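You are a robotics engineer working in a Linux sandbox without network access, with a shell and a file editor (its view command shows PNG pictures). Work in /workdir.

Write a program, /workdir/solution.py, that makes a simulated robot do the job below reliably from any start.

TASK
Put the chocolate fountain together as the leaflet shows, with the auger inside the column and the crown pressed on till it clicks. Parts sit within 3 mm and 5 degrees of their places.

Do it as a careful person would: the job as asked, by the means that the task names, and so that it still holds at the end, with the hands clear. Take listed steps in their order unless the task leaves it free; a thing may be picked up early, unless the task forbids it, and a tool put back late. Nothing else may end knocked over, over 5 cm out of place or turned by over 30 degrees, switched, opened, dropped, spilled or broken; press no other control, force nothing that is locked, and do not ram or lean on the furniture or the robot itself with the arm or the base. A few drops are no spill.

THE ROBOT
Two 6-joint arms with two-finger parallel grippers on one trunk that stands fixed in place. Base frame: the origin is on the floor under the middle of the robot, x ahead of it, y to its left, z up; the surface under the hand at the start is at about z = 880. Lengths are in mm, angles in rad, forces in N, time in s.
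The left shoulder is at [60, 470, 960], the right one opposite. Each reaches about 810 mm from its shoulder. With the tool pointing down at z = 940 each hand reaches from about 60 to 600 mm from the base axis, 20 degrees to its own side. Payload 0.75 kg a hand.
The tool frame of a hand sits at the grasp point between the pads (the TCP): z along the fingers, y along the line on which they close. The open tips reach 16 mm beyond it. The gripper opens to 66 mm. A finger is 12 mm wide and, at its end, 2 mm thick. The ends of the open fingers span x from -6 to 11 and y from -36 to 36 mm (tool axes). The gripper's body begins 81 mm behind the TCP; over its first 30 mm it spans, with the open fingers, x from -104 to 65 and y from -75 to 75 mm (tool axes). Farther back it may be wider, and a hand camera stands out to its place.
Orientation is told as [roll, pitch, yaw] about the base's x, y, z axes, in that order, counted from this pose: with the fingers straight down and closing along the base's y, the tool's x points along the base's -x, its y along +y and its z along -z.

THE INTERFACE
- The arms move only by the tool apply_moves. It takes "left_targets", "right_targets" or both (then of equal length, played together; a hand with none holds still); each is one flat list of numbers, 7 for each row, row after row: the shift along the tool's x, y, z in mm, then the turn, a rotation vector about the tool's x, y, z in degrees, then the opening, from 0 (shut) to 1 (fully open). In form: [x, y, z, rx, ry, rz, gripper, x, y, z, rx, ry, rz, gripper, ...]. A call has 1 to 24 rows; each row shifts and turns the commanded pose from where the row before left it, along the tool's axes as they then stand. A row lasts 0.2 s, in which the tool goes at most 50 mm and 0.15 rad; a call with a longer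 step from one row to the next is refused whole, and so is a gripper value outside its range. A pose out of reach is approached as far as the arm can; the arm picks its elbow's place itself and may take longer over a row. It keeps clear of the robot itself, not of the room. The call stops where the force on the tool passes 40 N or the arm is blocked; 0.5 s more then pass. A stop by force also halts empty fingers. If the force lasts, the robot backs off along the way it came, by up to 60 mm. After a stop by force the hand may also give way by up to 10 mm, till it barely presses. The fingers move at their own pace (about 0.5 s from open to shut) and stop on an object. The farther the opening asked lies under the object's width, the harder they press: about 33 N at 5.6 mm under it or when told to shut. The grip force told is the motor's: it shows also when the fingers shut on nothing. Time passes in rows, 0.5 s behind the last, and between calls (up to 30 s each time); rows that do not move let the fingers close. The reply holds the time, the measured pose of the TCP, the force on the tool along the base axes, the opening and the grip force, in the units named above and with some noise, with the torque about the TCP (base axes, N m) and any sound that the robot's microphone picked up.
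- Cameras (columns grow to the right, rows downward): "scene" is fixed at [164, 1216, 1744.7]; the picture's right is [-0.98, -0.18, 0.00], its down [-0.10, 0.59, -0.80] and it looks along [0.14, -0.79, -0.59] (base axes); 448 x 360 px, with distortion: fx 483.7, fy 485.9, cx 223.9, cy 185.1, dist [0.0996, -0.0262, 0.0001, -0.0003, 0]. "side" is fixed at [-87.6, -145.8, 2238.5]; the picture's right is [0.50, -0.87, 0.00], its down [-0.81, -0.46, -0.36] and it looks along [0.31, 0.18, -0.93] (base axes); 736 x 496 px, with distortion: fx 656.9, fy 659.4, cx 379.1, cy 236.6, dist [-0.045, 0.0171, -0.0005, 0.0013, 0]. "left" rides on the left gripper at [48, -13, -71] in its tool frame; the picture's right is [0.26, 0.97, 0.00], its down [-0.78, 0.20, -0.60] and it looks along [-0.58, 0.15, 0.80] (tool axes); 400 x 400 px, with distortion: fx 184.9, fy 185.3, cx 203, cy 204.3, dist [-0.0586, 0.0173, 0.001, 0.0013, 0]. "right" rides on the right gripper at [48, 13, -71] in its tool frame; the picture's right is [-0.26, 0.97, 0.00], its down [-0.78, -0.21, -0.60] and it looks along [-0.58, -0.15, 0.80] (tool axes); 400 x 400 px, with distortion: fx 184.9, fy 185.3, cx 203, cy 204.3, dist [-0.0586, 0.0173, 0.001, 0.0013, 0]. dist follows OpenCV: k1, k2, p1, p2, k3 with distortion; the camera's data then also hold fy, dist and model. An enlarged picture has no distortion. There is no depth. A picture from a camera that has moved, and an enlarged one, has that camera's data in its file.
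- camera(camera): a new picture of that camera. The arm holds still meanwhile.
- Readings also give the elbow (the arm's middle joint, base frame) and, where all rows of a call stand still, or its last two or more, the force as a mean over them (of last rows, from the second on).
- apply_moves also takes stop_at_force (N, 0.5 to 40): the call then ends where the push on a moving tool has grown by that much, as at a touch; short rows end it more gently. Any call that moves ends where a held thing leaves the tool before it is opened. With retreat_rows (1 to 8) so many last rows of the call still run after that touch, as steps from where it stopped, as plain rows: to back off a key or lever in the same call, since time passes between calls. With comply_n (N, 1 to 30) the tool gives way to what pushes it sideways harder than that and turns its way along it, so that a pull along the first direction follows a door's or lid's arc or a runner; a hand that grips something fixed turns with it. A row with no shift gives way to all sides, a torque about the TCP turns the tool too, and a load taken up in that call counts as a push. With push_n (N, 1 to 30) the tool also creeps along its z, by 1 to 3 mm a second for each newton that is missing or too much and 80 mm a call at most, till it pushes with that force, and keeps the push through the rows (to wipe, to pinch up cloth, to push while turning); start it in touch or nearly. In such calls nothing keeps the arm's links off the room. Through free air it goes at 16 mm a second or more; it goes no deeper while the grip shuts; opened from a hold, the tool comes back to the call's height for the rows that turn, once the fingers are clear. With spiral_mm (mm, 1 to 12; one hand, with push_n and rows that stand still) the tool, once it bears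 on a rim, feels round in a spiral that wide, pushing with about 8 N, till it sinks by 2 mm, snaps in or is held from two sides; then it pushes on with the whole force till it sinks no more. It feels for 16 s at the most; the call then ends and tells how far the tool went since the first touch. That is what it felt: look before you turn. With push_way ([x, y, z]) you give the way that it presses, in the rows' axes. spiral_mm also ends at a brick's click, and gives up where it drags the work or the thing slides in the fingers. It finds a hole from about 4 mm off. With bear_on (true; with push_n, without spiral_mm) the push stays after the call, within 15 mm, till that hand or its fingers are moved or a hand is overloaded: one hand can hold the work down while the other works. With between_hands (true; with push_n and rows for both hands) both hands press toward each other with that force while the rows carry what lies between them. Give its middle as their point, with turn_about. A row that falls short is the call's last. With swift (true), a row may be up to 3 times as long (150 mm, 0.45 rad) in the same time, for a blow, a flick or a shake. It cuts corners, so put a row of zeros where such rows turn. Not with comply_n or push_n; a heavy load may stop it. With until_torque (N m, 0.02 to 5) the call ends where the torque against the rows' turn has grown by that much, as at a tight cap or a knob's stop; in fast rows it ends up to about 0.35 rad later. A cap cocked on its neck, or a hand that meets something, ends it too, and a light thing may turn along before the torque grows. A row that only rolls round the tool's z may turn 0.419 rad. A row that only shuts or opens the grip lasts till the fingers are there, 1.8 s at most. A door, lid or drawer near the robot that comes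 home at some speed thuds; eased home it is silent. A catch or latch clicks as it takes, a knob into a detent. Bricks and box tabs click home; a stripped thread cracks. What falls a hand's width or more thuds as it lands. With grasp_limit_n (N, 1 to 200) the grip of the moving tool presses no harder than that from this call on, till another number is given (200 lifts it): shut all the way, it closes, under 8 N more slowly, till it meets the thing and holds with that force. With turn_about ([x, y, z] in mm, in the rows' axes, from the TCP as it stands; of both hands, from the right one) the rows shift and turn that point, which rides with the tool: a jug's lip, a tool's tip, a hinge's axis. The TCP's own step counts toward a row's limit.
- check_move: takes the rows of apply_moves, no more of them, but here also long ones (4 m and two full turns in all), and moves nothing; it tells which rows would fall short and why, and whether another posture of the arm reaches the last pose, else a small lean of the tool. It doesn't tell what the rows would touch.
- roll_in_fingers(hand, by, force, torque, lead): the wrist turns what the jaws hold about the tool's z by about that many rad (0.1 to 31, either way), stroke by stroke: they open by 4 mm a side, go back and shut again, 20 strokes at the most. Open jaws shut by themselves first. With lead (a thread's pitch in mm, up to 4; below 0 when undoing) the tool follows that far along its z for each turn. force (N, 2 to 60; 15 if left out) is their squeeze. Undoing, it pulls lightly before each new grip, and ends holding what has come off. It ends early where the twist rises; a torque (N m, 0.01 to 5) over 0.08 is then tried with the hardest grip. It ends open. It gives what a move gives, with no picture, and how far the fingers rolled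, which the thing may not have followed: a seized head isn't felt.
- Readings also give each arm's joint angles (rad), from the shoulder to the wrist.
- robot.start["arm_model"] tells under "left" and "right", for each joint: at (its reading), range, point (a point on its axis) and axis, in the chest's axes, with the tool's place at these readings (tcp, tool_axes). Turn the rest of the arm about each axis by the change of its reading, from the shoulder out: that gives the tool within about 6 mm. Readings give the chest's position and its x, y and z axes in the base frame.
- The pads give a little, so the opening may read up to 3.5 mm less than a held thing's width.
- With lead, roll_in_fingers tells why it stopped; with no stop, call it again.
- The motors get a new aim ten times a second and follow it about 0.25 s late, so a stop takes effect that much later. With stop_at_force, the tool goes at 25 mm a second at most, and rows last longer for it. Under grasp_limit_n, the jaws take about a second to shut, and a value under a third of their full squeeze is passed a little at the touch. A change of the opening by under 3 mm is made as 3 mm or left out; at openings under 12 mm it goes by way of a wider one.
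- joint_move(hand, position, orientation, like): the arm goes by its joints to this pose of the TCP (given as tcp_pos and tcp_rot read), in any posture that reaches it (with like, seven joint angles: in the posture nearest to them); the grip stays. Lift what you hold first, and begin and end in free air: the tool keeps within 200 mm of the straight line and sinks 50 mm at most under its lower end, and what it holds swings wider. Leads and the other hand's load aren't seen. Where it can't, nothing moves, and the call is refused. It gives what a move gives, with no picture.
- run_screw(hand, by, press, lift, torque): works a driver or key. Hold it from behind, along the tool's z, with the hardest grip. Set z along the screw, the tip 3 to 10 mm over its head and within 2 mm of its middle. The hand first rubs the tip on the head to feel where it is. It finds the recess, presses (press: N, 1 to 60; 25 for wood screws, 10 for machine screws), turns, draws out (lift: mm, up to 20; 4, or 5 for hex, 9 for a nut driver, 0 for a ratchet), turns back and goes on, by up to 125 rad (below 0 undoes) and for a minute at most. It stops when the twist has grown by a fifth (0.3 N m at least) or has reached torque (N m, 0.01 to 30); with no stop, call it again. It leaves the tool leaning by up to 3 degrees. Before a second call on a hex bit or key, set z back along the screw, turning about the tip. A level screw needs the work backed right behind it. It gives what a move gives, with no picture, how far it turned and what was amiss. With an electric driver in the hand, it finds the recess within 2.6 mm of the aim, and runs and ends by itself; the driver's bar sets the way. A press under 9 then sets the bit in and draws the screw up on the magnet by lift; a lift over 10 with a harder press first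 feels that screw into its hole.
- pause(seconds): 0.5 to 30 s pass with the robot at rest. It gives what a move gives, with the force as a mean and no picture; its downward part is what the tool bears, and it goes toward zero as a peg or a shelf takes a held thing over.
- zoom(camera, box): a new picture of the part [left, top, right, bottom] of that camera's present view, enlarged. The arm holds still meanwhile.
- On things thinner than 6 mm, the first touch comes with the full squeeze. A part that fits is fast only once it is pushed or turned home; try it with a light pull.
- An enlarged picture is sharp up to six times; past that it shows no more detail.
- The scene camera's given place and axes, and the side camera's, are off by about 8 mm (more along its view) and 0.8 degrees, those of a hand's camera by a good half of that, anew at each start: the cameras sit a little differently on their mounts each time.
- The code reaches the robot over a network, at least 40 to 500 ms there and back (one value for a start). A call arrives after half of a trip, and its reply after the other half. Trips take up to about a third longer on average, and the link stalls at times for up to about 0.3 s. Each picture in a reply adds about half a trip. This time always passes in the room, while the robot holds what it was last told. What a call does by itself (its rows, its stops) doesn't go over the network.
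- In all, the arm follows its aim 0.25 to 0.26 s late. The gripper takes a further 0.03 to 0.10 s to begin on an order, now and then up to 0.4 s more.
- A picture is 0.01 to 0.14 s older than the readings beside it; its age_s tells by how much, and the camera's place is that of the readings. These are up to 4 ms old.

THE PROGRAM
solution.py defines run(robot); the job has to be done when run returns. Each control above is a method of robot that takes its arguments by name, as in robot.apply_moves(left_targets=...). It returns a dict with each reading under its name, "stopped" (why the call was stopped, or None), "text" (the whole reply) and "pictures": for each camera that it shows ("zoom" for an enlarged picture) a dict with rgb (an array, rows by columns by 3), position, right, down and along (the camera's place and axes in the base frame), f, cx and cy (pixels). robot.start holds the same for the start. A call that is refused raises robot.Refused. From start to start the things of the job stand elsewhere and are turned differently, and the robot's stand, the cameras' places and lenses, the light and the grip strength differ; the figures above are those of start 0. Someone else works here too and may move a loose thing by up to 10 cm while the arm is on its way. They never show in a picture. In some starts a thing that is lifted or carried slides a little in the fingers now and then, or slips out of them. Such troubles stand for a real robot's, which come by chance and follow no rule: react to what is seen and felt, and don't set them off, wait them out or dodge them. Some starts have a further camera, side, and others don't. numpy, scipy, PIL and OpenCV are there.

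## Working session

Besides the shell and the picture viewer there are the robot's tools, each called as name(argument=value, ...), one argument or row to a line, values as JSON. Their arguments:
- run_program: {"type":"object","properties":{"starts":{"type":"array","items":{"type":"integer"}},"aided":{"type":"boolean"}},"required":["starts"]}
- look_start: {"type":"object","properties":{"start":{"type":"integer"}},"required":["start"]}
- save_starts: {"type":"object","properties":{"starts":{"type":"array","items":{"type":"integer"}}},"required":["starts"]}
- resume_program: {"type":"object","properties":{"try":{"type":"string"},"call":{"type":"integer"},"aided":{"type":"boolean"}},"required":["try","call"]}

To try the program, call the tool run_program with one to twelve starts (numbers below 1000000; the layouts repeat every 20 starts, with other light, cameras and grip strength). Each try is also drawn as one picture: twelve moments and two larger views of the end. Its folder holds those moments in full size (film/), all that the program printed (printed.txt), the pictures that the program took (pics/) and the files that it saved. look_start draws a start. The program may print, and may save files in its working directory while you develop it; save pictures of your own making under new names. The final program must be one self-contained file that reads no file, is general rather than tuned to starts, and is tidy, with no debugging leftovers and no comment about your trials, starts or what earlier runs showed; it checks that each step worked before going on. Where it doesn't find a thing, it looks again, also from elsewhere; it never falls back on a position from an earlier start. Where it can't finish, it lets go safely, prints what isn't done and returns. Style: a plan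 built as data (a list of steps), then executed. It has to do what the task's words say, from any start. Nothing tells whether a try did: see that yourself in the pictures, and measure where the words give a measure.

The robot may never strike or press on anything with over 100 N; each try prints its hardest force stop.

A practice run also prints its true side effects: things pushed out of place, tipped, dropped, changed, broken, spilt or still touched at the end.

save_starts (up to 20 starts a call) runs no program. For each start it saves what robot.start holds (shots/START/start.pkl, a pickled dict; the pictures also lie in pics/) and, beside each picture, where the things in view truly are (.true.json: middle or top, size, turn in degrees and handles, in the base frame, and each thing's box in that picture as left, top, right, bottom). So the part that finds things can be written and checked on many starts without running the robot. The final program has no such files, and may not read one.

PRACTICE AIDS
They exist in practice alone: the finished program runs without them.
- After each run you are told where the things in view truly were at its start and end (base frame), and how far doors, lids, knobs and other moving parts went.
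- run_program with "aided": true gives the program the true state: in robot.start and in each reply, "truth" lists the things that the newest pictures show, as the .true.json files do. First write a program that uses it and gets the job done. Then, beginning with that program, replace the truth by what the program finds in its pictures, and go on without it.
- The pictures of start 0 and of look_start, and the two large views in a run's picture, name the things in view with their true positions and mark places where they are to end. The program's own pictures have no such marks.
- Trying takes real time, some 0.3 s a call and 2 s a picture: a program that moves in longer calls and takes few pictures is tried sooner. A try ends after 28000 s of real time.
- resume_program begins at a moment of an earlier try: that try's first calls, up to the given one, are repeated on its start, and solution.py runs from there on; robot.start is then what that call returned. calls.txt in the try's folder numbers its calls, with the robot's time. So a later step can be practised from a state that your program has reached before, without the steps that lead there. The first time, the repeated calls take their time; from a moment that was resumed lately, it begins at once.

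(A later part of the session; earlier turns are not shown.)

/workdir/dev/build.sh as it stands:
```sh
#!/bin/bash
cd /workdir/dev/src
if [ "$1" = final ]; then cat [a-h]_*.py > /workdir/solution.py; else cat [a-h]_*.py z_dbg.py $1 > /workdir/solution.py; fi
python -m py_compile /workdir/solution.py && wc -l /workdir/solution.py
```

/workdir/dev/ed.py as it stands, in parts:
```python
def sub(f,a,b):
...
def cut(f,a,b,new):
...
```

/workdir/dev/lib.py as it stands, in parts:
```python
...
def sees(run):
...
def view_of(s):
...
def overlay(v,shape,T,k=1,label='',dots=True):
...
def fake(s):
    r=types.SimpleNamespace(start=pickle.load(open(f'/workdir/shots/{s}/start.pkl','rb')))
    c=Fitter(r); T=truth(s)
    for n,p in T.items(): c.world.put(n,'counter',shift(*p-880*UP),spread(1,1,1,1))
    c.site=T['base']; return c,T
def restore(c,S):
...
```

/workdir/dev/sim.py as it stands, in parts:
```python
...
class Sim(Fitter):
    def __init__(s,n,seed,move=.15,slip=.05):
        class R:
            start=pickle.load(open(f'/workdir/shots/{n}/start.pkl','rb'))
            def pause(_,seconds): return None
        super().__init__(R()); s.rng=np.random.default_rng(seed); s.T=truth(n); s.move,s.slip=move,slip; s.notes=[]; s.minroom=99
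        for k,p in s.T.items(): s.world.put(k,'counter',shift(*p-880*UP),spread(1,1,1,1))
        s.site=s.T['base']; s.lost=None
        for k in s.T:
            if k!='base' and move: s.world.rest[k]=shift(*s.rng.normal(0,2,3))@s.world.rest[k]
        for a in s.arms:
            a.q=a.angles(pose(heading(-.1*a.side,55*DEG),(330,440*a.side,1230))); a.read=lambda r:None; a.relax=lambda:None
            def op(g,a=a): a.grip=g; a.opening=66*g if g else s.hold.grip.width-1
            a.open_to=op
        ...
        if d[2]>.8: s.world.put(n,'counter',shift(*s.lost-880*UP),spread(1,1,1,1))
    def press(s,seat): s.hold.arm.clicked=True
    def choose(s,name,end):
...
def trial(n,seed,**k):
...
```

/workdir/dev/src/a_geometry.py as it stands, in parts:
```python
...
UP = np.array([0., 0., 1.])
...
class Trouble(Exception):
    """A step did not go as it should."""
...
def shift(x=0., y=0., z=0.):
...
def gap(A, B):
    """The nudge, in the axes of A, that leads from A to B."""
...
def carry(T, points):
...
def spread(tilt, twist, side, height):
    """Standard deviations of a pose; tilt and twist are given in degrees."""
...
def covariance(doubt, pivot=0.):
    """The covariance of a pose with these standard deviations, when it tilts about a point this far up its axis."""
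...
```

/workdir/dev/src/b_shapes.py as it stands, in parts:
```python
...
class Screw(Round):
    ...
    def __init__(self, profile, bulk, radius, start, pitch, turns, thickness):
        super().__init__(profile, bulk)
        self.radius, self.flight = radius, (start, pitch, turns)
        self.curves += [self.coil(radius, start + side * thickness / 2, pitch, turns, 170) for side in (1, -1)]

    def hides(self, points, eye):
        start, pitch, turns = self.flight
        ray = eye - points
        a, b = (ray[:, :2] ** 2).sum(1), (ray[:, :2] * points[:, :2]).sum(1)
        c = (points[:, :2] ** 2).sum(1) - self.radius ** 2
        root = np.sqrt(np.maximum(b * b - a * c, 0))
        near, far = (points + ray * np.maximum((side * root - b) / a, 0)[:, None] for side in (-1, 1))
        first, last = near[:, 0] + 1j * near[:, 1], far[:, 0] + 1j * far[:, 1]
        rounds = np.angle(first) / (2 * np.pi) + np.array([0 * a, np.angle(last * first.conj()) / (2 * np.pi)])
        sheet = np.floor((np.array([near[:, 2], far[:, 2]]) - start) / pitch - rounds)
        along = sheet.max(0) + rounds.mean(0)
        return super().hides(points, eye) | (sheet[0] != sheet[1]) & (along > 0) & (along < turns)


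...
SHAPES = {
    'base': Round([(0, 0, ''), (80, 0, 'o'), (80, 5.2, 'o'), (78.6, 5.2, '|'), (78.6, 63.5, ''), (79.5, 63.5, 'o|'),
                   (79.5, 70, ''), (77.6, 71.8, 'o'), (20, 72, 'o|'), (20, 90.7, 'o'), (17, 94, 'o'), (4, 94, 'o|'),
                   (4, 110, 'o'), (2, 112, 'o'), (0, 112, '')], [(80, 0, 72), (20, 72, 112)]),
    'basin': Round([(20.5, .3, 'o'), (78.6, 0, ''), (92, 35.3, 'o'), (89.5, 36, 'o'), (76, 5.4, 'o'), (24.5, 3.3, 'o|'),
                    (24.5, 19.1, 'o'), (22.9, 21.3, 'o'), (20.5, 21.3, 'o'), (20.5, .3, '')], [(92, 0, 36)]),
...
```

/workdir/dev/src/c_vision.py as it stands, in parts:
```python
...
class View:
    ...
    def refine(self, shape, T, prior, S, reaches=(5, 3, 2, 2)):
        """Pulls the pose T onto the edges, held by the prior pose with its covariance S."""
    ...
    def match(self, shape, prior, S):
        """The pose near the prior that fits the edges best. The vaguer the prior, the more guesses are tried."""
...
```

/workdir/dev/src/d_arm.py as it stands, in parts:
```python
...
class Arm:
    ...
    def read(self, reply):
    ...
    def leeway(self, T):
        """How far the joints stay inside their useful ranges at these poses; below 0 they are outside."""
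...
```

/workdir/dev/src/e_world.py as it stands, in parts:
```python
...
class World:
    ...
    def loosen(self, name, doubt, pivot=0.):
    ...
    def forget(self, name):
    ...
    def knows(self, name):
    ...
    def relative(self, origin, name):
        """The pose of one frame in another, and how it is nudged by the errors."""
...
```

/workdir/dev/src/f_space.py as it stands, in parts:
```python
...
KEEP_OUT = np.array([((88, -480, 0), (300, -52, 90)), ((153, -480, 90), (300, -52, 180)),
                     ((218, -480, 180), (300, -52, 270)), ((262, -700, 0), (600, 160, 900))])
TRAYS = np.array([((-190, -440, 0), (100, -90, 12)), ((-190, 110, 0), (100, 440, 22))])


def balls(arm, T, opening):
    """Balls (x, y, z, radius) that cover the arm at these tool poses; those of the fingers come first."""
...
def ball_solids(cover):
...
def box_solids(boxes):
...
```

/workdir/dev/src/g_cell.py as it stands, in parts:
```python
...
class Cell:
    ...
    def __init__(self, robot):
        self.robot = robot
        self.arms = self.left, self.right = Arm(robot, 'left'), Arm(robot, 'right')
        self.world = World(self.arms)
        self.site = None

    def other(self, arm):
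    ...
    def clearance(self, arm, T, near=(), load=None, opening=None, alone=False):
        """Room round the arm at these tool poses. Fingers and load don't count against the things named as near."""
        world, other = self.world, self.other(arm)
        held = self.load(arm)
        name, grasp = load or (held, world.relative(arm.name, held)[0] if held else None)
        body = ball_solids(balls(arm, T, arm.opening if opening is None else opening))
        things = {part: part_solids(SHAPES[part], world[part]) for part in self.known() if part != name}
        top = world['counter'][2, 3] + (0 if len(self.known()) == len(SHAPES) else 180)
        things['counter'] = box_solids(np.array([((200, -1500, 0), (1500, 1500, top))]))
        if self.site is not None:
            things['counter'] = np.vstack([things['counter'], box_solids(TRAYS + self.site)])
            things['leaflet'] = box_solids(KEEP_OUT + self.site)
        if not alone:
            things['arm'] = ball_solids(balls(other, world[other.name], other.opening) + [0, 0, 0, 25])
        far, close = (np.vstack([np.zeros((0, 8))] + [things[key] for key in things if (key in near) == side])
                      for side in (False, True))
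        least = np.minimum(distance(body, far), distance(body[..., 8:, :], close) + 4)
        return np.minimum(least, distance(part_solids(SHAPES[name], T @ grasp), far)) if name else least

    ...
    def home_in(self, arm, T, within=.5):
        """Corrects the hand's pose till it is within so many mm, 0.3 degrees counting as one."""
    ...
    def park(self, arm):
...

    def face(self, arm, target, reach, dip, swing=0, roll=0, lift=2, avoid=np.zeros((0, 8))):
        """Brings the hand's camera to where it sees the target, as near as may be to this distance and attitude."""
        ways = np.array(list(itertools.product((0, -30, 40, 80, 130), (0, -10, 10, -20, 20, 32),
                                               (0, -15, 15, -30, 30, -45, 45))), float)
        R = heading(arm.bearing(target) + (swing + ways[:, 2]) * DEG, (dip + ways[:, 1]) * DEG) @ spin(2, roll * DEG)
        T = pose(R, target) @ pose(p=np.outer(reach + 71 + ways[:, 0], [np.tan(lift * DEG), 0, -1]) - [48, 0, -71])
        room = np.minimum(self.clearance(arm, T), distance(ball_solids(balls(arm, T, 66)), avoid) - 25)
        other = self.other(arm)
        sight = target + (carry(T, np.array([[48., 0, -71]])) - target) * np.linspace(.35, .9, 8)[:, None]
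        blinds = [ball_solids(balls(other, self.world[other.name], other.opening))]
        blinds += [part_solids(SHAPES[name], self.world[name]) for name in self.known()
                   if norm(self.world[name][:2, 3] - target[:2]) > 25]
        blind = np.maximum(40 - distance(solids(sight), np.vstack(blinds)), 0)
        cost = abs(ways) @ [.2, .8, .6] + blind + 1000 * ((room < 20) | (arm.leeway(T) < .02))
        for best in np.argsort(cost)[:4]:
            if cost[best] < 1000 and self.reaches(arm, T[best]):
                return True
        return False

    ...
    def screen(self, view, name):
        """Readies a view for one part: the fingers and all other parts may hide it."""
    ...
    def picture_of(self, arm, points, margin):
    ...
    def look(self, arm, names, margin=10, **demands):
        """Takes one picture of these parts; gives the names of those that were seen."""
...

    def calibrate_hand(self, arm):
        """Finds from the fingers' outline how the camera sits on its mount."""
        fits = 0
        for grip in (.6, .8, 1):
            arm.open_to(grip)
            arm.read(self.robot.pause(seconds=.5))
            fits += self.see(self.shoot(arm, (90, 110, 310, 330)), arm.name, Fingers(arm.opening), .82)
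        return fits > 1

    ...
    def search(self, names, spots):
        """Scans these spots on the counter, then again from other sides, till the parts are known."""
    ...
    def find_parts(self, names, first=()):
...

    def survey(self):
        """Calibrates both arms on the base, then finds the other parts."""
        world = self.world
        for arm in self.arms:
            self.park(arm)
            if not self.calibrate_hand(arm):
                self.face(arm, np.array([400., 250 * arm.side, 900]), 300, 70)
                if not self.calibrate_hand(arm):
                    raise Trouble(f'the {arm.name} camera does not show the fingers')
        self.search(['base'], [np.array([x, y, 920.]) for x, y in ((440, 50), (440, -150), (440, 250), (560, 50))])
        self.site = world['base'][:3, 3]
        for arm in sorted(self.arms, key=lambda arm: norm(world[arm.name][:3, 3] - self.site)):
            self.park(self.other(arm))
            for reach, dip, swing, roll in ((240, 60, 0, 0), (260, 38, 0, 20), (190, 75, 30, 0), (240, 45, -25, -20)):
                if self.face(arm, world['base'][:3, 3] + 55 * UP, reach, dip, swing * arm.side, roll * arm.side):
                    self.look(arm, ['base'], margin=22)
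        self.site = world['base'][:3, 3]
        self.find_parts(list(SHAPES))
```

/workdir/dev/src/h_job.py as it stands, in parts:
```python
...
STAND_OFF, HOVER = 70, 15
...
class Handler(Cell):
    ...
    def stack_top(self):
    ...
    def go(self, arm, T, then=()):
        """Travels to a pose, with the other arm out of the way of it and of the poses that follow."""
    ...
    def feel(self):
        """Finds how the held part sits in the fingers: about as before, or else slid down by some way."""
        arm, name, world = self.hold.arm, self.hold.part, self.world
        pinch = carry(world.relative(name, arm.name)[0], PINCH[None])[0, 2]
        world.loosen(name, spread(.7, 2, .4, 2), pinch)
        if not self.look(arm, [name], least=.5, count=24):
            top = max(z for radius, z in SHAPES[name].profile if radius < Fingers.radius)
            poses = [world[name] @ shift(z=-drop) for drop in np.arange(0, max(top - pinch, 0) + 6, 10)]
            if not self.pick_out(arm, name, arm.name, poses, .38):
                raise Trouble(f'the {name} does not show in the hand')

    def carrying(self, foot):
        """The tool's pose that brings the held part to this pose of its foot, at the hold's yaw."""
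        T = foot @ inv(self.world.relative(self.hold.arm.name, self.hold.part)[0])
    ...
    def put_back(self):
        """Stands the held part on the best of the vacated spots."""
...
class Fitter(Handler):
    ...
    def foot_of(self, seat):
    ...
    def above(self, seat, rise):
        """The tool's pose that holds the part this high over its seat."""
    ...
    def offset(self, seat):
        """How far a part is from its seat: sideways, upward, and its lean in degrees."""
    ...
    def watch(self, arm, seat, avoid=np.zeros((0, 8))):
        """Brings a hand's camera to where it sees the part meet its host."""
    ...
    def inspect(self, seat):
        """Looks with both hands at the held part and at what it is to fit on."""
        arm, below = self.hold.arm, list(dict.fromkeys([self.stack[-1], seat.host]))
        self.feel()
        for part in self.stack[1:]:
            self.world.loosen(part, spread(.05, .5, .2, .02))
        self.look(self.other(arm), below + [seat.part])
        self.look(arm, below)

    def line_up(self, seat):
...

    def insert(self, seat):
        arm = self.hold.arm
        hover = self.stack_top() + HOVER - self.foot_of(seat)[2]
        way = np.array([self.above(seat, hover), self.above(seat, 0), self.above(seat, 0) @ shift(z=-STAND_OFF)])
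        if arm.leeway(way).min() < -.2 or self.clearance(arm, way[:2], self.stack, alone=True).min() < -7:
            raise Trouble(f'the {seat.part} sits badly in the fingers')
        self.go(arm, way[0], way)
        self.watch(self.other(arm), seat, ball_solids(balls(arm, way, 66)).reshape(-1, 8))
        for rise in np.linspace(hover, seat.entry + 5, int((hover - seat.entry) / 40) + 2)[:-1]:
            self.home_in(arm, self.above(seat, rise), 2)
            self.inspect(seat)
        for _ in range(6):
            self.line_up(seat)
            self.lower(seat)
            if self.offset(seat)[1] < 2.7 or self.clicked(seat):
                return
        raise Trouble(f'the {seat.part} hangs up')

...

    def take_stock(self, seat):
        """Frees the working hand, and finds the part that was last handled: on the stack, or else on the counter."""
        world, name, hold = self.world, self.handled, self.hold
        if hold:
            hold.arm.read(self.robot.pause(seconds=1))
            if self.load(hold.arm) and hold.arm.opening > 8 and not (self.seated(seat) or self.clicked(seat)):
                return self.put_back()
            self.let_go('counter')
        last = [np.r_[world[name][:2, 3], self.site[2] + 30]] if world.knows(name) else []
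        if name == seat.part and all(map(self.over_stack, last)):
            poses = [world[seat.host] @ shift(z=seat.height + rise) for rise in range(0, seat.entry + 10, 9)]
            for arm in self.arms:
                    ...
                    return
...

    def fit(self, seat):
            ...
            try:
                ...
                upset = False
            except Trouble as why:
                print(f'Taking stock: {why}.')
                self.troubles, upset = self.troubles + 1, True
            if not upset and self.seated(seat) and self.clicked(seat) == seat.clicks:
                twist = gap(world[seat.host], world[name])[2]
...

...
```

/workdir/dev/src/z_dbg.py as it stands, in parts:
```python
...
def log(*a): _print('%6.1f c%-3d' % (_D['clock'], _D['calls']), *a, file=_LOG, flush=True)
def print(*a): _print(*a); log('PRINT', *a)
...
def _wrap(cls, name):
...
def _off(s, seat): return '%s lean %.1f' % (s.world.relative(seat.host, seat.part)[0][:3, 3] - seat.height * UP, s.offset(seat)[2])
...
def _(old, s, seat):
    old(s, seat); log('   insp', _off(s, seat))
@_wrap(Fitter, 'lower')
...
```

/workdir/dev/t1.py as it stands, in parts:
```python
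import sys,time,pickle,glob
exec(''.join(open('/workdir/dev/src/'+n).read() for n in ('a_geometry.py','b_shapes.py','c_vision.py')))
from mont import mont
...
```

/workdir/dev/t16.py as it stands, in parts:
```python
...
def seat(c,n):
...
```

```bash
cd /workdir/dev; grep -c FAIL s0.txt s1.txt; cat > t26.py <<'E'
from lib import *
runs=[os.path.basename(d) for d in sorted(glob.glob('../runs/01[89]_*'))]
sh=SHAPES['auger']; ims=[]
for run in runs[::2]:
    s=[s for s in sees(run) if s['name']=='auger' and s['parent']==s['arm']][0]
    v=view_of(s); out=[]
    for k in (0,1,2,3,-1,-2):
        m=v.match(sh,s['post']@shift(z=16.29*k),s['S']); out.append('%+d: %.2f n%d'%(k,m.support,m.count))
        if len(ims)<3 and k in (0,1,2): ims.append(overlay(v,sh,m.pose,1,str(k)))
    print(run,*out)
cv2.imwrite('m.png',np.hstack(ims))
E
OMP_NUM_THREADS=1 python t26.py
```

```text
s0.txt:0
s1.txt:0
018_start100 +0: 0.79 n336 +1: 0.68 n301 +2: 0.67 n274 +3: 0.63 n236 -1: 0.60 n338 -2: 0.54 n325
018_start102 +0: 0.77 n329 +1: 0.62 n314 +2: 0.59 n281 +3: 0.60 n244 -1: 0.61 n333 -2: 0.56 n312
018_start104 +0: 0.66 n334 +1: 0.54 n329 +2: 0.55 n293 +3: 0.54 n259 -1: 0.50 n333 -2: 0.41 n310
018_start106 +0: 0.75 n341 +1: 0.59 n313 +2: 0.60 n285 +3: 0.58 n253 -1: 0.61 n342 -2: 0.57 n313
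018_start108 +0: 0.57 n343 +1: 0.49 n309 +2: 0.49 n279 +3: 0.49 n244 -1: 0.45 n342 -2: 0.45 n326
018_start110 +0: 0.76 n338 +1: 0.60 n317 +2: 0.60 n287 +3: 0.62 n253 -1: 0.60 n337 -2: 0.53 n323
019_start112 +0: 0.70 n333 +1: 0.54 n325 +2: 0.50 n292 +3: 0.52 n257 -1: 0.57 n331 -2: 0.51 n307
019_start114 +0: 0.74 n340 +1: 0.63 n315 +2: 0.59 n281 +3: 0.61 n246 -1: 0.59 n344 -2: 0.52 n324
019_start116 +0: 0.74 n338 +1: 0.63 n326 +2: 0.61 n292 +3: 0.58 n258 -1: 0.61 n337 -2: 0.58 n319
019_start118 +0: 0.55 n337 +1: 0.47 n317 +2: 0.47 n288 +3: 0.44 n258 -1: 0.45 n342 -2: 0.39 n322
019_start128 +0: 0.69 n344 +1: 0.60 n331 +2: 0.56 n302 +3: 0.58 n262 -1: 0.57 n342 -2: 0.50 n321
019_start139 +0: 0.76 n342 +1: 0.66 n322 +2: 0.63 n289 +3: 0.63 n257 -1: 0.61 n347 -2: 0.57 n320
```

View /workdir/dev/m.png

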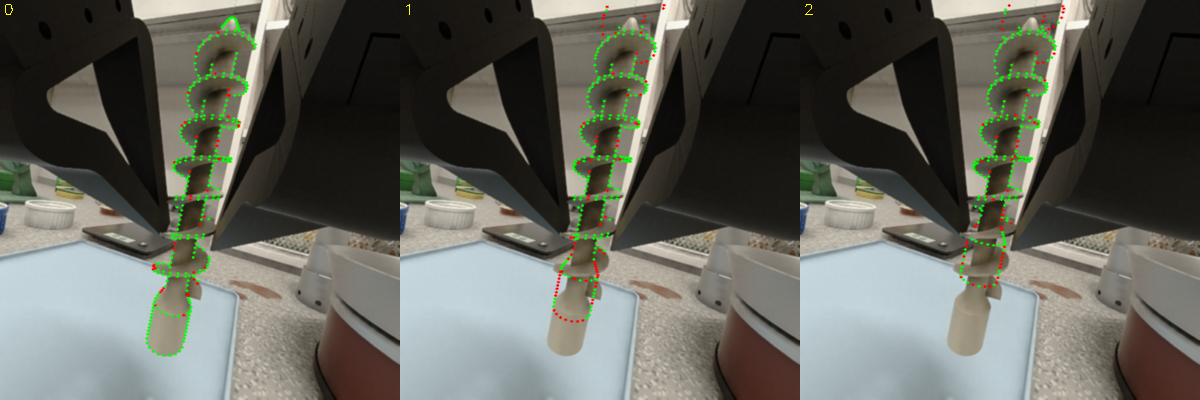

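```bash
cd /workdir/dev; cp -r src src_v2; python - <<'E'
from ed import *
# whole turns of the auger
sub('h_job.py','''                raise Trouble(f'the {name} does not show in the hand')
''','''                raise Trouble(f'the {name} does not show in the hand')
        if isinstance(SHAPES[name], Screw):
            self.count_turns(arm, name)
''')
sub('g_cell.py','''    def calibrate_hand(self, arm):''','''    def count_turns(self, arm, name):
        """A flight looks alike from turn to turn: shifts the part by the whole turns at which its ends fit best."""
        world, shape = self.world, SHAPES[name]
        view = self.picture_of(arm, carry(world[name], shape.hull), 50)
        self.screen(view, name)
        T, S = world.relative(arm.eye, name)[0], covariance(3 * world.FLOOR)

        def merit(rise):
            match = view.refine(shape, T @ shift(z=rise), T @ shift(z=rise), S)
            return match.support - .04 * bool(rise) if match else -1
        world.rest[name] = world.rest[name] @ shift(z=max(shape.pitch * np.array([0, 1, -1, -2, -3, -4]), key=merit))

    def calibrate_hand(self, arm):''')
sub('b_shapes.py',"self.radius, self.flight = radius, (start, pitch, turns)","self.radius, self.start, self.pitch, self.turns = radius, start, pitch, turns")
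sub('b_shapes.py',"        start, pitch, turns = self.flight\n","")
sub('b_shapes.py',"- start) / pitch - rounds)","- self.start) / self.pitch - rounds)")
sub('b_shapes.py',"(along < turns)","(along < self.turns)")
# fixed things are kept apart from the place of the base
sub('g_cell.py',"        self.site = None\n","        self.site, self.trays, self.keep_out = None, NOTHING, NOTHING\n")
sub('g_cell.py','''        things['counter'] = box_solids(np.array([((200, -1500, 0), (1500, 1500, top))]))
        if self.site is not None:
            things['counter'] = np.vstack([things['counter'], box_solids(TRAYS + self.site)])
            things['leaflet'] = box_solids(KEEP_OUT + self.site)
''','''        things['counter'] = np.vstack([box_solids(np.array([((200, -1500, 0), (1500, 1500, top))])), self.trays])
        things['leaflet'] = self.keep_out
''')
sub('g_cell.py',"np.vstack([np.zeros((0, 8))] + [things","np.vstack([NOTHING] + [things")
sub('g_cell.py',"avoid=np.zeros((0, 8))","avoid=NOTHING")
sub('h_job.py',"avoid=np.zeros((0, 8))","avoid=NOTHING")
sub('f_space.py',"((-190, 110, 0), (100, 440, 22))])\n","((-190, 110, 0), (100, 440, 22))])\nNOTHING = np.zeros((0, 8))\n")
sub('g_cell.py','''    def survey(self):''','''    def mark_site(self):
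        self.site = self.world['base'][:3, 3]
        self.trays, self.keep_out = box_solids(TRAYS + self.site), box_solids(KEEP_OUT + self.site)

    def survey(self):''')
sub('g_cell.py','''        self.site = world['base'][:3, 3]
        for arm in sorted''','''        self.mark_site()
        for arm in sorted''')
sub('g_cell.py','''        self.site = world['base'][:3, 3]
        self.find_parts''','''        self.mark_site()
        self.find_parts''')
sub('h_job.py','''        """Looks with both hands at the held part and at what it is to fit on."""''','''        """Looks with both hands at the held part and at what it is to fit on; tells whether that was seen."""''')
sub('h_job.py','''        self.look(self.other(arm), below + [seat.part])
        self.look(arm, below)
''','''        seen = self.look(self.other(arm), below + [seat.part]) + self.look(arm, below)
        return any(part in seen for part in below)
''')
cut('h_job.py','    def insert(self, seat):','        for _ in range(6):','''    def approach(self, seat):
        """Brings the held part over the stack, with the other hand looking on; tells whether the stack is there."""
        arm = self.hold.arm
        hover = self.stack_top() + HOVER - self.foot_of(seat)[2]
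        way = np.array([self.above(seat, hover), self.above(seat, 0), self.above(seat, 0) @ shift(z=-STAND_OFF)])
        if arm.leeway(way).min() < -.2 or self.clearance(arm, way[:2], self.stack, alone=True).min() < -7:
            raise Trouble(f'the {seat.part} sits badly in the fingers')
        self.go(arm, way[0], way)
        self.watch(self.other(arm), seat, ball_solids(balls(arm, way, 66)).reshape(-1, 8))
        self.home_in(arm, self.above(seat, hover), 2)
        return self.inspect(seat)

    def insert(self, seat):
        hover = self.offset(seat)[1]
        for rise in np.linspace(hover, seat.entry + 5, int((hover - seat.entry) / 40) + 2)[1:-1]:
            self.home_in(self.hold.arm, self.above(seat, rise), 2)
            self.inspect(seat)
''')
sub('h_job.py','''        for arm in self.arms:
            arm.clicked = False
''','''        if not self.approach(seat):
            self.put_back()
            return self.find_fountain()
        for arm in self.arms:
            arm.clicked = False
''')
sub('h_job.py','''    def take_stock(self, seat):''','''    def find_fountain(self):
        """Finds the base anew while it is bare, and else looks at the stack from both sides."""
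        if self.stack == ['base']:
            self.world.forget('base')
            self.find_parts(['base'], [self.site + 40 * UP])
        else:
            self.world.loosen('base', spread(0, 0, 20, 0))
        for arm in self.arms:
            self.park(self.other(arm))
            if self.face(arm, self.world['base'][:3, 3] + 70 * UP, 280, 45):
                self.look(arm, self.stack[::-1], 60, least=.5)
        self.site = self.world['base'][:3, 3]

    def take_stock(self, seat):''')
sub('h_job.py','''            except Trouble as why:
                print(f'Taking stock''','''            except Trouble as why:
                if not world.knows('base'):
                    raise
                print(f'Taking stock''')
sub('z_dbg.py','''    old(s, seat); log('   insp', _off(s, seat))''','''    r = old(s, seat); log('   insp', _off(s, seat), '' if r else 'UNSEEN'); return r
@_wrap(Cell, 'count_turns')
def _(old, s, arm, name):
    A = s.world[name]; old(s, arm, name); d = gap(A, s.world[name])[5]
    if abs(d) > 1: log('TURNS', d)
@_wrap(Fitter, 'find_fountain')
def _(old, s):
    log('FOUNTAIN', s.site); old(s); log('FOUNTAIN', s.site)''')
E
sed -i "s/c.site=T\['base'\]; return/c.mark_site(); return/" lib.py; sed -i "s/s.site=s.T\['base'\]; s.lost/s.mark_site(); s.lost/; s/    def press(s,seat)/    def count_turns(s,*a): pass\n    def press(s,seat)/" sim.py
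./build.sh; awk 'length>120' src/[a-h]*.py; OMP_NUM_THREADS=1 timeout 300 python -c "
from sim import *
for n in (0,8,15): print(trial(n,n+20)[0])"
cd ../runs; python - <<'E'
import glob,re
n=0;bad=[]
for f in glob.glob('01[89]_*/log.txt'):
    L=open(f).read().split('\n'); first=False; blk=[]
    for l in L:
        if 'HOLD' in l: first=True; part=re.search(r'HOLD (.*?) (left|right)',l)[1]
        if ' move ' in l: blk=[]
        if 'see#' in l: blk.append(l)
        if ' insp ' in l and first:
            first=False; n+=1; k=[float(re.search(r'ok ([\d.]+)',b)[1]) for b in blk if ' ok ' in b and ' '+part+' box' not in b]
            bad.append((max(k,default=0),f[:12],part))
print(n,sorted(bad)[:5])
E
grep -n "HOLD auger\|HOLD basin" 019_start112/log.txt; grep -A12 "HOLD auger" 019_start112/log.txt | cut -c1-90
```

```text
1481 /workdir/solution.py
 0/20 ok 7s [] []
 8/28 ok 10s [] ['relay small tier 8']
15/35 ok 6s [] []
168 [(0.57, '019_start119', 'medium tier'), (0.59, '019_start112', 'large tier'), (0.59, '019_start118', 'column'), (0.59, '019_start119', 'large tier'), (0.6, '019_start118', 'small tier')]
97:  74.7 c80  HOLD basin left (13, 49, 62) cost 12 dip 66 yaws -12 -49 None at [354.8  407.37 883.38]
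153: 125.7 c126 HOLD auger left (57, 25.5, 38) cost 7 dip 38 yaws -75 -28 None at [300.86 267.87 884.3 ]
 125.7 c126 HOLD auger left (57, 25.5, 38) cost 7 dip 38 yaws -75 -28 None at [300.86 267.
 130.9 c127   move l 2 to [285. 325. 992.] off [-2.6  0.2  0.1] 0.4deg bias [-4 -7  1 -1 -
 130.9 c128   see#73 l auger box 216 ok 0.68 n387 d [-0.2 -0.2] [ 0.1 -0.5  1.1] chi 1 
 133.1 c129   move l 1 to [292. 298. 970.] off [1.2 0.1 1.1] 0.4deg bias [-8 -9 -2 -7 -2  
 134.1 c130   move l 1 to [292. 298. 970.] off [ 0.7 -0.4 -0.6] 0.3deg bias [-5 -8 -4 -7 -
 134.1 c131   see#74 l auger box 275 ok 0.66 n390 d [-0.  -0.1] [-0.5 -0.1 -0.1] chi 0 
 136.1 c132   move l 1 to [299. 272. 950.] off [-0.4  0.   0.5] 0.5deg bias [-5 -8 -2 -4 -
 136.1 c133   see#75 l auger box 358 ok 0.66 n376 d [-0.  0.] [-0.3 -0.   0.2] chi 0 
 139.9 c135   move l 1 to [ 299.  272. 1000.] off [-0.5 -0.7  0.1] 0.3deg bias [-1 -6 -1 -
 139.9 c136   see#76 l auger box 359 ok 0.70 n333 d [ 0.6 -0.4] [ 0.1 -0.1  0.4] chi 0 
 144.7 c137   move l 2 to [ 384.   99. 1072.] off [ 0.4 -1.2  0.5] 0.7deg bias [-5 -8 -1 -
 146.1 c138   move r 1 to [ 314.  -31. 1071.] off [-1.2  2.   0.7] 0.7deg bias [ 7 -2  2 -
 146.1 c139   see#77 l auger box 358 ok 0.68 n333 d [0.  0.1] [-0.3  0.1 -0.1] chi 0 
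```

```bash
cd /workdir/dev; cat > src/x_fault.py <<'E'
_F = dict(done=set())
@_wrap(Handler, 'lift')
def _(old, s, rise):
    name, arm = s.hold.part, s.hold.arm
    rng = _F.setdefault('rng', np.random.default_rng(int(abs(s.robot.start['left_tcp_pos'][0]) * 10)))
    first = name not in _F['done']; _F['done'].add(name)
    if first and name == 'auger':
        h = rng.choice([16, 25, 33, 41]); old(s, h); log('FAULT auger drops', h)
        try: s.robot.apply_moves(**{arm.name + '_targets': [0, 0, 0, 0, 0, 0, 29 / 66] * 2 + [0.] * 21})
        except s.robot.Refused: pass
        arm.read(s.robot.pause(seconds=.5)); log('FAULT opening', arm.opening)
        return old(s, 50 - h)
    old(s, rise)
    if first and name in ('basin', 'medium tier'):
        a = rng.uniform(0, 7); d = rng.uniform(25, 70 if name == 'basin' else 45) * np.array([np.cos(a), np.sin(a), 0]); log('FAULT base belief', d)
        s.world.rest['base'] = shift(*d) @ s.world.rest['base']; s.site = s.site + d
E
./build.sh x_fault.py
```

```text
1497 /workdir/solution.py
```

run_program(
  starts=[201,204,209,212,213,218],
  aided=true,
)

```text
start 201: the program ran to its end; ended at 686 s after 558 calls; force stops 0; side effects: none; picture: runs/020_start201/film.png
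truly, at the start (base frame, mm): fountain base middle [390.0, 100.0, 936.0], turned -90.0 degrees; fountain basin middle [355.0, 400.0, 903.0], turned -90.0 degrees; fountain auger middle [303.0, 260.0, 961.0], turned -90.0 degrees; fountain column middle [435.0, 263.0, 971.0], turned -90.0 degrees; large fountain tier middle [377.0, -103.0, 903.0], turned -88.0 degrees; medium fountain tier middle [282.0, -215.0, 902.0], turned -88.0 degrees; small fountain tier middle [405.0, -250.0, 901.0], turned -88.0 degrees; fountain crown middle [260.0, -85.0, 899.0], turned -88.0 degrees; blue tray middle [337.0, -168.0, 886.0], turned -88.0 degrees; blue tray middle [363.0, 360.0, 891.0], turned -90.0 degrees; leaflet middle [578.0, -165.0, 1013.0], turned -90.0 degrees
truly, at the end (base frame, mm): fountain base middle [390.0, 100.0, 936.0], turned -90.0 degrees; fountain basin middle [391.0, 100.0, 970.0], turned -131.0 degrees; fountain auger middle [390.0, 100.0, 1050.0], turned -84.0 degrees; fountain column middle [391.0, 100.0, 1042.0], turned -105.0 degrees; large fountain tier middle [391.0, 99.0, 1008.0], turned -110.0 degrees; medium fountain tier middle [391.0, 100.0, 1051.0], turned -59.0 degrees; small fountain tier middle [391.0, 100.0, 1090.0], turned -40.0 degrees; fountain crown middle [391.0, 100.0, 1130.0], turned -94.0 degrees; jar lid middle [550.0, -430.0, 972.0], turned -80.0 degrees; blue tray middle [363.0, 360.0, 891.0], turned -90.0 degrees; kitchen scale tare button middle [514.0, 435.0, 899.0], slid to -0.0 (shut 0.0, open 2.0); popping corn jar middle [550.0, -430.0, 927.0], turned -80.0 degrees; ramekin middle [370.0, 660.0, 903.0], turned -90.0 degrees; kitchen scale middle [600.0, 490.0, 889.0], turned -90.0 degrees; ramekin middle [500.0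, 670.0, 903.0], turned -90.0 degrees; blue tray middle [337.0, -168.0, 886.0], turned -88.0 degrees
truly, parts that move: kitchen scale tare button slides from 0 (shut) to 2 (open) mm: -0 at the start, -0 to -0 on the way, -0 at the end; top right pantry counter drawer slides from 0 (shut) to 705 (open) mm: 0 at the start, 0 to 0 on the way, 0 at the end; dial turns from 0 (shut) to 355 (open) degrees: 0 at the start, 0 to 0 on the way, 0 at the end
Taking stock: the basin is not where it was.
The fountain is put together.
cpu 42 calls 558 pics 243 clock 686

start 204: the program ran to its end; ended at 169 s after 141 calls; force stops 0; side effects: none; picture: runs/020_start204/film.png
truly, at the start (base frame, mm): fountain base middle [390.0, 50.0, 936.0], turned -90.0 degrees; fountain basin middle [334.0, 358.0, 903.0], turned -87.0 degrees; fountain auger middle [291.0, 215.0, 961.0], turned -87.0 degrees; fountain column middle [422.0, 226.0, 971.0], turned -87.0 degrees; large fountain tier middle [378.0, -151.0, 903.0], turned -91.0 degrees; medium fountain tier middle [278.0, -258.0, 902.0], turned -91.0 degrees; small fountain tier middle [399.0, -300.0, 901.0], turned -91.0 degrees; fountain crown middle [257.0, -159.0, 899.0], turned -173.0 degrees; blue tray middle [335.0, -214.0, 886.0], turned -91.0 degrees; leaflet middle [578.0, -215.0, 1013.0], turned -90.0 degrees; blue tray middle [345.0, 318.0, 891.0], turned -87.0 degrees; jar lid middle [550.0, -480.0, 972.0], turned -80.0 degrees; kitchen scale tare button middle [514.0, 385.0, 899.0], slid to -0.0 (shut 0.0, open 2.0); popping corn jar middle [550.0, -480.0, 927.0], turned -80.0 degrees; chopped peanut jar middle [727.0, -103.0, 1236.0], turned -90.0 degrees; fruit chew pouch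 middle [714.0, -284.0, 988.0], turned -93.0 degrees
truly, at the end (base frame, mm): fountain base middle [390.0, 50.0, 936.0], turned -90.0 degrees; fountain basin middle [335.0, 357.0, 903.0], turned -101.0 degrees; fountain auger middle [291.0, 215.0, 961.0], turned -87.0 degrees; fountain column middle [423.0, 226.0, 971.0], turned -87.0 degrees; large fountain tier middle [378.0, -151.0, 903.0], turned -91.0 degrees; medium fountain tier middle [278.0, -258.0, 902.0], turned -91.0 degrees; small fountain tier middle [399.0, -300.0, 901.0], turned -91.0 degrees; fountain crown middle [257.0, -159.0, 899.0], turned -173.0 degrees; jar lid middle [550.0, -480.0, 972.0], turned -80.0 degrees; blue tray middle [345.0, 318.0, 891.0], turned -87.0 degrees; popping corn jar middle [550.0, -480.0, 927.0], turned -80.0 degrees; ramekin middle [370.0, 610.0, 903.0], turned -90.0 degrees; kitchen scale tare button middle [514.0, 385.0, 899.0], slid to -0.0 (shut 0.0, open 2.0); ramekin middle [500.0, 620.0, 903.0], turned -90.0 degrees; blue tray middle [335.0, -214.0, 886.0], turned -91.0 degrees; leaflet middle [578.0, -215.0, 1013.0], turned -90.0 degrees
truly, parts that move: kitchen scale tare button slides from 0 (shut) to 2 (open) mm: -0 at the start, -0 to -0 on the way, -0 at the end
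Taking stock: the basin sits badly in the fingers.
Taking stock: no arm can bring the basin to its seat.
Taking stock: no arm can bring the basin to its seat.
Taking stock: no arm can bring the basin to its seat.
Taking stock: no arm can bring the basin to its seat.
Taking stock: no arm can bring the basin to its seat.
Taking stock: no arm can bring the basin to its seat.
Taking stock: no arm can bring the basin to its seat.
Stopped: the basin does not get onto its seat. Not done: set the basin on the base; set the auger on the drive pin; set the column over the auger; slide the large tier on; slide the medium tier on; slide the small tier on; press the crown on till it clicks; take the hands clear.
cpu 19 calls 141 pics 68 clock 169

start 209: the program ran to its end; ended at 876 s after 625 calls; force stops 0; side effects: none; picture: runs/020_start209/film.png
truly, at the start (base frame, mm): fountain base middle [440.0, 50.0, 936.0], turned -90.0 degrees; fountain basin middle [388.0, 370.0, 903.0], turned -90.0 degrees; fountain auger middle [336.0, 230.0, 961.0], turned -90.0 degrees; fountain column middle [601.0, 69.0, 966.0], turned 21.0 degrees; large fountain tier middle [427.0, -145.0, 903.0], turned -88.0 degrees; medium fountain tier middle [332.0, -257.0, 902.0], turned -88.0 degrees; small fountain tier middle [455.0, -293.0, 901.0], turned -88.0 degrees; fountain crown middle [294.0, -126.0, 899.0], turned -88.0 degrees; blue tray middle [387.0, -210.0, 886.0], turned -88.0 degrees; blue tray middle [396.0, 330.0, 891.0], turned -90.0 degrees; leaflet middle [628.0, -215.0, 1013.0], turned -90.0 degrees; jar lid middle [600.0, -480.0, 972.0], turned -80.0 degrees
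truly, at the end (base frame, mm): fountain base middle [440.0, 50.0, 936.0], turned -90.0 degrees; fountain basin middle [441.0, 49.0, 970.0], turned -121.0 degrees; fountain auger middle [440.0, 50.0, 1050.0], turned -77.0 degrees; fountain column middle [441.0, 49.0, 1042.0], turned 73.0 degrees; large fountain tier middle [441.0, 49.0, 1008.0], turned -111.0 degrees; medium fountain tier middle [441.0, 49.0, 1051.0], turned -38.0 degrees; small fountain tier middle [441.0, 50.0, 1090.0], turned -30.0 degrees; fountain crown middle [441.0, 49.0, 1130.0], turned -89.0 degrees; blue tray middle [396.0, 330.0, 891.0], turned -90.0 degrees; jar lid middle [600.0, -480.0, 972.0], turned -80.0 degrees; ramekin middle [420.0, 610.0, 903.0], turned -90.0 degrees; kitchen scale tare button middle [564.0, 385.0, 899.0], slid to -0.0 (shut 0.0, open 2.0); popping corn jar middle [600.0, -480.0, 927.0], turned -80.0 degrees; blue tray middle [387.0, -210.0, 886.0], turned -88.0 degrees; ramekin middle [550.0, 620.0, 903.0], turned -90.0 degrees
truly, parts that move: kitchen scale tare button slides from 0 (shut) to 2 (open) mm: -0 at the start, -0 to -0 on the way, -0 at the end; left pantry counter cupboard door turns from 0 (shut) to 94 (open) degrees: 0 at the start, 0 to 0 on the way, 0 at the end; top right pantry counter drawer slides from 0 (shut) to 705 (open) mm: 0 at the start, 0 to 0 on the way, 0 at the end
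The fountain is put together.
cpu 51 calls 625 pics 274 clock 876

start 212: the program ran to its end; ended at 1058 s after 725 calls; force stops 1, the hardest at 40 N; side effects: none; picture: runs/020_start212/film.png
truly, at the start (base frame, mm): fountain base middle [390.0, 100.0, 936.0], turned -90.0 degrees; fountain basin middle [350.0, 409.0, 903.0], turned -89.0 degrees; fountain auger middle [300.0, 268.0, 961.0], turned -89.0 degrees; fountain column middle [432.0, 273.0, 971.0], turned -89.0 degrees; large fountain tier middle [375.0, -104.0, 903.0], turned -90.0 degrees; medium fountain tier middle [276.0, -212.0, 902.0], turned -90.0 degrees; small fountain tier middle [398.0, -252.0, 901.0], turned -90.0 degrees; fountain crown middle [258.0, -82.0, 899.0], turned -90.0 degrees; blue tray middle [332.0, -168.0, 886.0], turned -90.0 degrees; leaflet middle [578.0, -165.0, 1013.0], turned -90.0 degrees; blue tray middle [358.0, 369.0, 891.0], turned -89.0 degrees; jar lid middle [550.0, -430.0, 972.0], turned -80.0 degrees
truly, at the end (base frame, mm): fountain base middle [390.0, 100.0, 936.0], turned -90.0 degrees; fountain basin middle [391.0, 99.0, 970.0], turned -126.0 degrees; fountain auger middle [390.0, 100.0, 1050.0], turned -80.0 degrees; fountain column middle [391.0, 99.0, 1042.0], turned -103.0 degrees; large fountain tier middle [392.0, 99.0, 1008.0], turned -112.0 degrees; medium fountain tier middle [391.0, 99.0, 1051.0], turned -39.0 degrees; small fountain tier middle [391.0, 99.0, 1090.0], turned -41.0 degrees; fountain crown middle [391.0, 99.0, 1130.0], turned -96.0 degrees; jar lid middle [550.0, -430.0, 972.0], turned -80.0 degrees; popping corn jar middle [550.0, -430.0, 927.0], turned -80.0 degrees; blue tray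 middle [359.0, 369.0, 891.0], turned -89.0 degrees; blue tray middle [332.0, -169.0, 886.0], turned -91.0 degrees; ramekin middle [370.0, 660.0, 903.0], turned -90.0 degrees; leaflet middle [578.0, -165.0, 1013.0], turned -90.0 degrees; kitchen scale middle [600.0, 490.0, 889.0], turned -90.0 degrees; ramekin middle [500.0, 670.0, 903.0], turned -90.0 degrees
truly, parts that move: kitchen scale tare button slides from 0 (shut) to 2 (open) mm: -0 at the start, -0 to -0 on the way, -0 at the end; left pantry counter cupboard door turns from 0 (shut) to 94 (open) degrees: 0 at the start, 0 to 0 on the way, 0 at the end; top right pantry counter drawer slides from 0 (shut) to 705 (open) mm: 0 at the start, 0 to 0 on the way, 0 at the end; dial turns from 0 (shut) to 355 (open) degrees: 0 at the start, 0 to 0 on the way, 0 at the end
Taking stock: the right arm stopped: stopped in row 6 (right hand): the force on the tool passed its limit at 40 N (the readings are from after the stop); the commanded pose is now the measured one.
Taking stock: the medium tier is not where it was.
Taking stock: the medium tier is not where it was.
Taking stock: the medium tier is not where it was.
Taking stock: the medium tier is not where it was.
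The fountain is put together.
cpu 61 calls 725 pics 333 clock 1058

start 213: the program ran to its end; ended at 865 s after 686 calls; force stops 0; side effects: none; picture: runs/020_start213/film.png
truly, at the start (base frame, mm): fountain base middle [390.0, 50.0, 936.0], turned -90.0 degrees; fountain basin middle [341.0, 351.0, 903.0], turned -86.0 degrees; fountain auger middle [298.0, 208.0, 961.0], turned -86.0 degrees; fountain column middle [577.0, 133.0, 966.0], turned 51.0 degrees; large fountain tier middle [378.0, -134.0, 903.0], turned -90.0 degrees; medium fountain tier middle [280.0, -243.0, 902.0], turned -90.0 degrees; small fountain tier middle [402.0, -282.0, 901.0], turned -90.0 degrees; fountain crown middle [244.0, -94.0, 899.0], turned -165.0 degrees; blue tray middle [336.0, -198.0, 886.0], turned -90.0 degrees; leaflet middle [578.0, -215.0, 1013.0], turned -90.0 degrees; blue tray middle [352.0, 312.0, 891.0], turned -86.0 degrees; jar lid middle [550.0, -480.0, 972.0], turned -80.0 degrees; chopped peanut jar middle [727.0, -103.0, 1236.0], turned -90.0 degrees; popping corn jar middle [550.0, -480.0, 927.0], turned -80.0 degrees; fruit chew pouch middle [714.0, -284.0, 988.0], turned -93.0 degrees; wafer pack middle [723.0, -191.0, 975.0], turned -93.0 degrees
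truly, at the end (base frame, mm): fountain base middle [390.0, 50.0, 936.0], turned -90.0 degrees; fountain basin middle [390.0, 51.0, 970.0], turned -115.0 degrees; fountain auger middle [390.0, 50.0, 1050.0], turned -87.0 degrees; fountain column middle [390.0, 51.0, 1042.0], turned 40.0 degrees; large fountain tier middle [389.0, 51.0, 1008.0], turned -23.0 degrees; medium fountain tier middle [390.0, 51.0, 1051.0], turned 19.0 degrees; small fountain tier middle [390.0, 51.0, 1090.0], turned -33.0 degrees; fountain crown middle [390.0, 51.0, 1130.0], turned -173.0 degrees; jar lid middle [550.0, -480.0, 972.0], turned -80.0 degrees; blue tray middle [352.0, 312.0, 891.0], turned -86.0 degrees; ramekin middle [370.0, 610.0, 903.0], turned -90.0 degrees; popping corn jar middle [550.0, -480.0, 927.0], turned -80.0 degrees; kitchen scale tare button middle [514.0, 385.0, 899.0], slid to -0.0 (shut 0.0, open 2.0); ramekin middle [500.0, 620.0, 903.0], turned -90.0 degrees; leaflet middle [578.0, -215.0, 1013.0], turned -90.0 degrees; blue tray middle [336.0, -198.0, 886.0], turned -90.0 degrees
truly, parts that move: kitchen scale tare button slides from 0 (shut) to 2 (open) mm: -0 at the start, -0 to -0 on the way, -0 at the end; left pantry counter cupboard door turns from 0 (shut) to 94 (open) degrees: 0 at the start, 0 to 0 on the way, 0 at the end; top right pantry counter drawer slides from 0 (shut) to 705 (open) mm: 0 at the start, 0 to 0 on the way, 0 at the end
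The fountain is put together.
cpu 60 calls 686 pics 324 clock 865

start 218: the program ran to its end; ended at 176 s after 140 calls; force stops 0; side effects: none; picture: runs/020_start218/film.png
truly, at the start (base frame, mm): fountain base middle [440.0, 0.0, 936.0], turned -90.0 degrees; fountain basin middle [387.0, 319.0, 903.0], turned -88.0 degrees; fountain auger middle [340.0, 177.0, 961.0], turned -88.0 degrees; fountain column middle [304.0, 5.0, 966.0], turned -104.0 degrees; large fountain tier middle [447.0, -193.0, 903.0], turned -91.0 degrees; medium fountain tier middle [347.0, -300.0, 902.0], turned -91.0 degrees; small fountain tier middle [468.0, -341.0, 901.0], turned -91.0 degrees; fountain crown middle [331.0, -187.0, 899.0], turned -112.0 degrees; blue tray middle [404.0, -256.0, 886.0], turned -91.0 degrees; blue tray middle [396.0, 279.0, 891.0], turned -88.0 degrees; leaflet middle [628.0, -265.0, 1013.0], turned -90.0 degrees; kitchen scale tare button middle [564.0, 335.0, 899.0], slid to -0.0 (shut 0.0, open 2.0)
truly, at the end (base frame, mm): fountain base middle [440.0, 0.0, 936.0], turned -90.0 degrees; fountain basin middle [390.0, 319.0, 903.0], turned -73.0 degrees; fountain auger middle [340.0, 177.0, 961.0], turned -88.0 degrees; fountain column middle [304.0, 5.0, 966.0], turned -104.0 degrees; large fountain tier middle [447.0, -193.0, 903.0], turned -91.0 degrees; medium fountain tier middle [347.0, -300.0, 902.0], turned -91.0 degrees; small fountain tier middle [468.0, -341.0, 901.0], turned -91.0 degrees; fountain crown middle [331.0, -187.0, 899.0], turned -112.0 degrees; ramekin middle [420.0, 560.0, 903.0], turned -90.0 degrees; jar lid middle [600.0, -530.0, 972.0], turned -80.0 degrees; blue tray middle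 [397.0, 279.0, 891.0], turned -88.0 degrees; blue tray middle [404.0, -256.0, 886.0], turned -91.0 degrees; kitchen scale tare button middle [564.0, 335.0, 899.0], slid to -0.0 (shut 0.0, open 2.0); ramekin middle [550.0, 570.0, 903.0], turned -90.0 degrees; popping corn jar middle [600.0, -530.0, 927.0], turned -80.0 degrees; leaflet middle [628.0, -265.0, 1013.0], turned -90.0 degrees
truly, parts that move: kitchen scale tare button slides from 0 (shut) to 2 (open) mm: -0 at the start, -0 to -0 on the way, -0 at the end; nut mill crank turns from 0 (shut) to 360 (open) degrees: 0 at the start, 0 to 0 on the way, 0 at the end
Taking stock: the basin sits badly in the fingers.
Taking stock: no arm can bring the basin to its seat.
Taking stock: no arm can bring the basin to its seat.
Taking stock: no arm can bring the basin to its seat.
Taking stock: no arm can bring the basin to its seat.
Taking stock: no arm can bring the basin to its seat.
Taking stock: no arm can bring the basin to its seat.
Taking stock: no arm can bring the basin to its seat.
Stopped: the basin does not get onto its seat. Not done: set the basin on the base; set the auger on the drive pin; set the column over the auger; slide the large tier on; slide the medium tier on; slide the small tier on; press the crown on till it clicks; take the hands clear.
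cpu 20 calls 140 pics 68 clock 176
```

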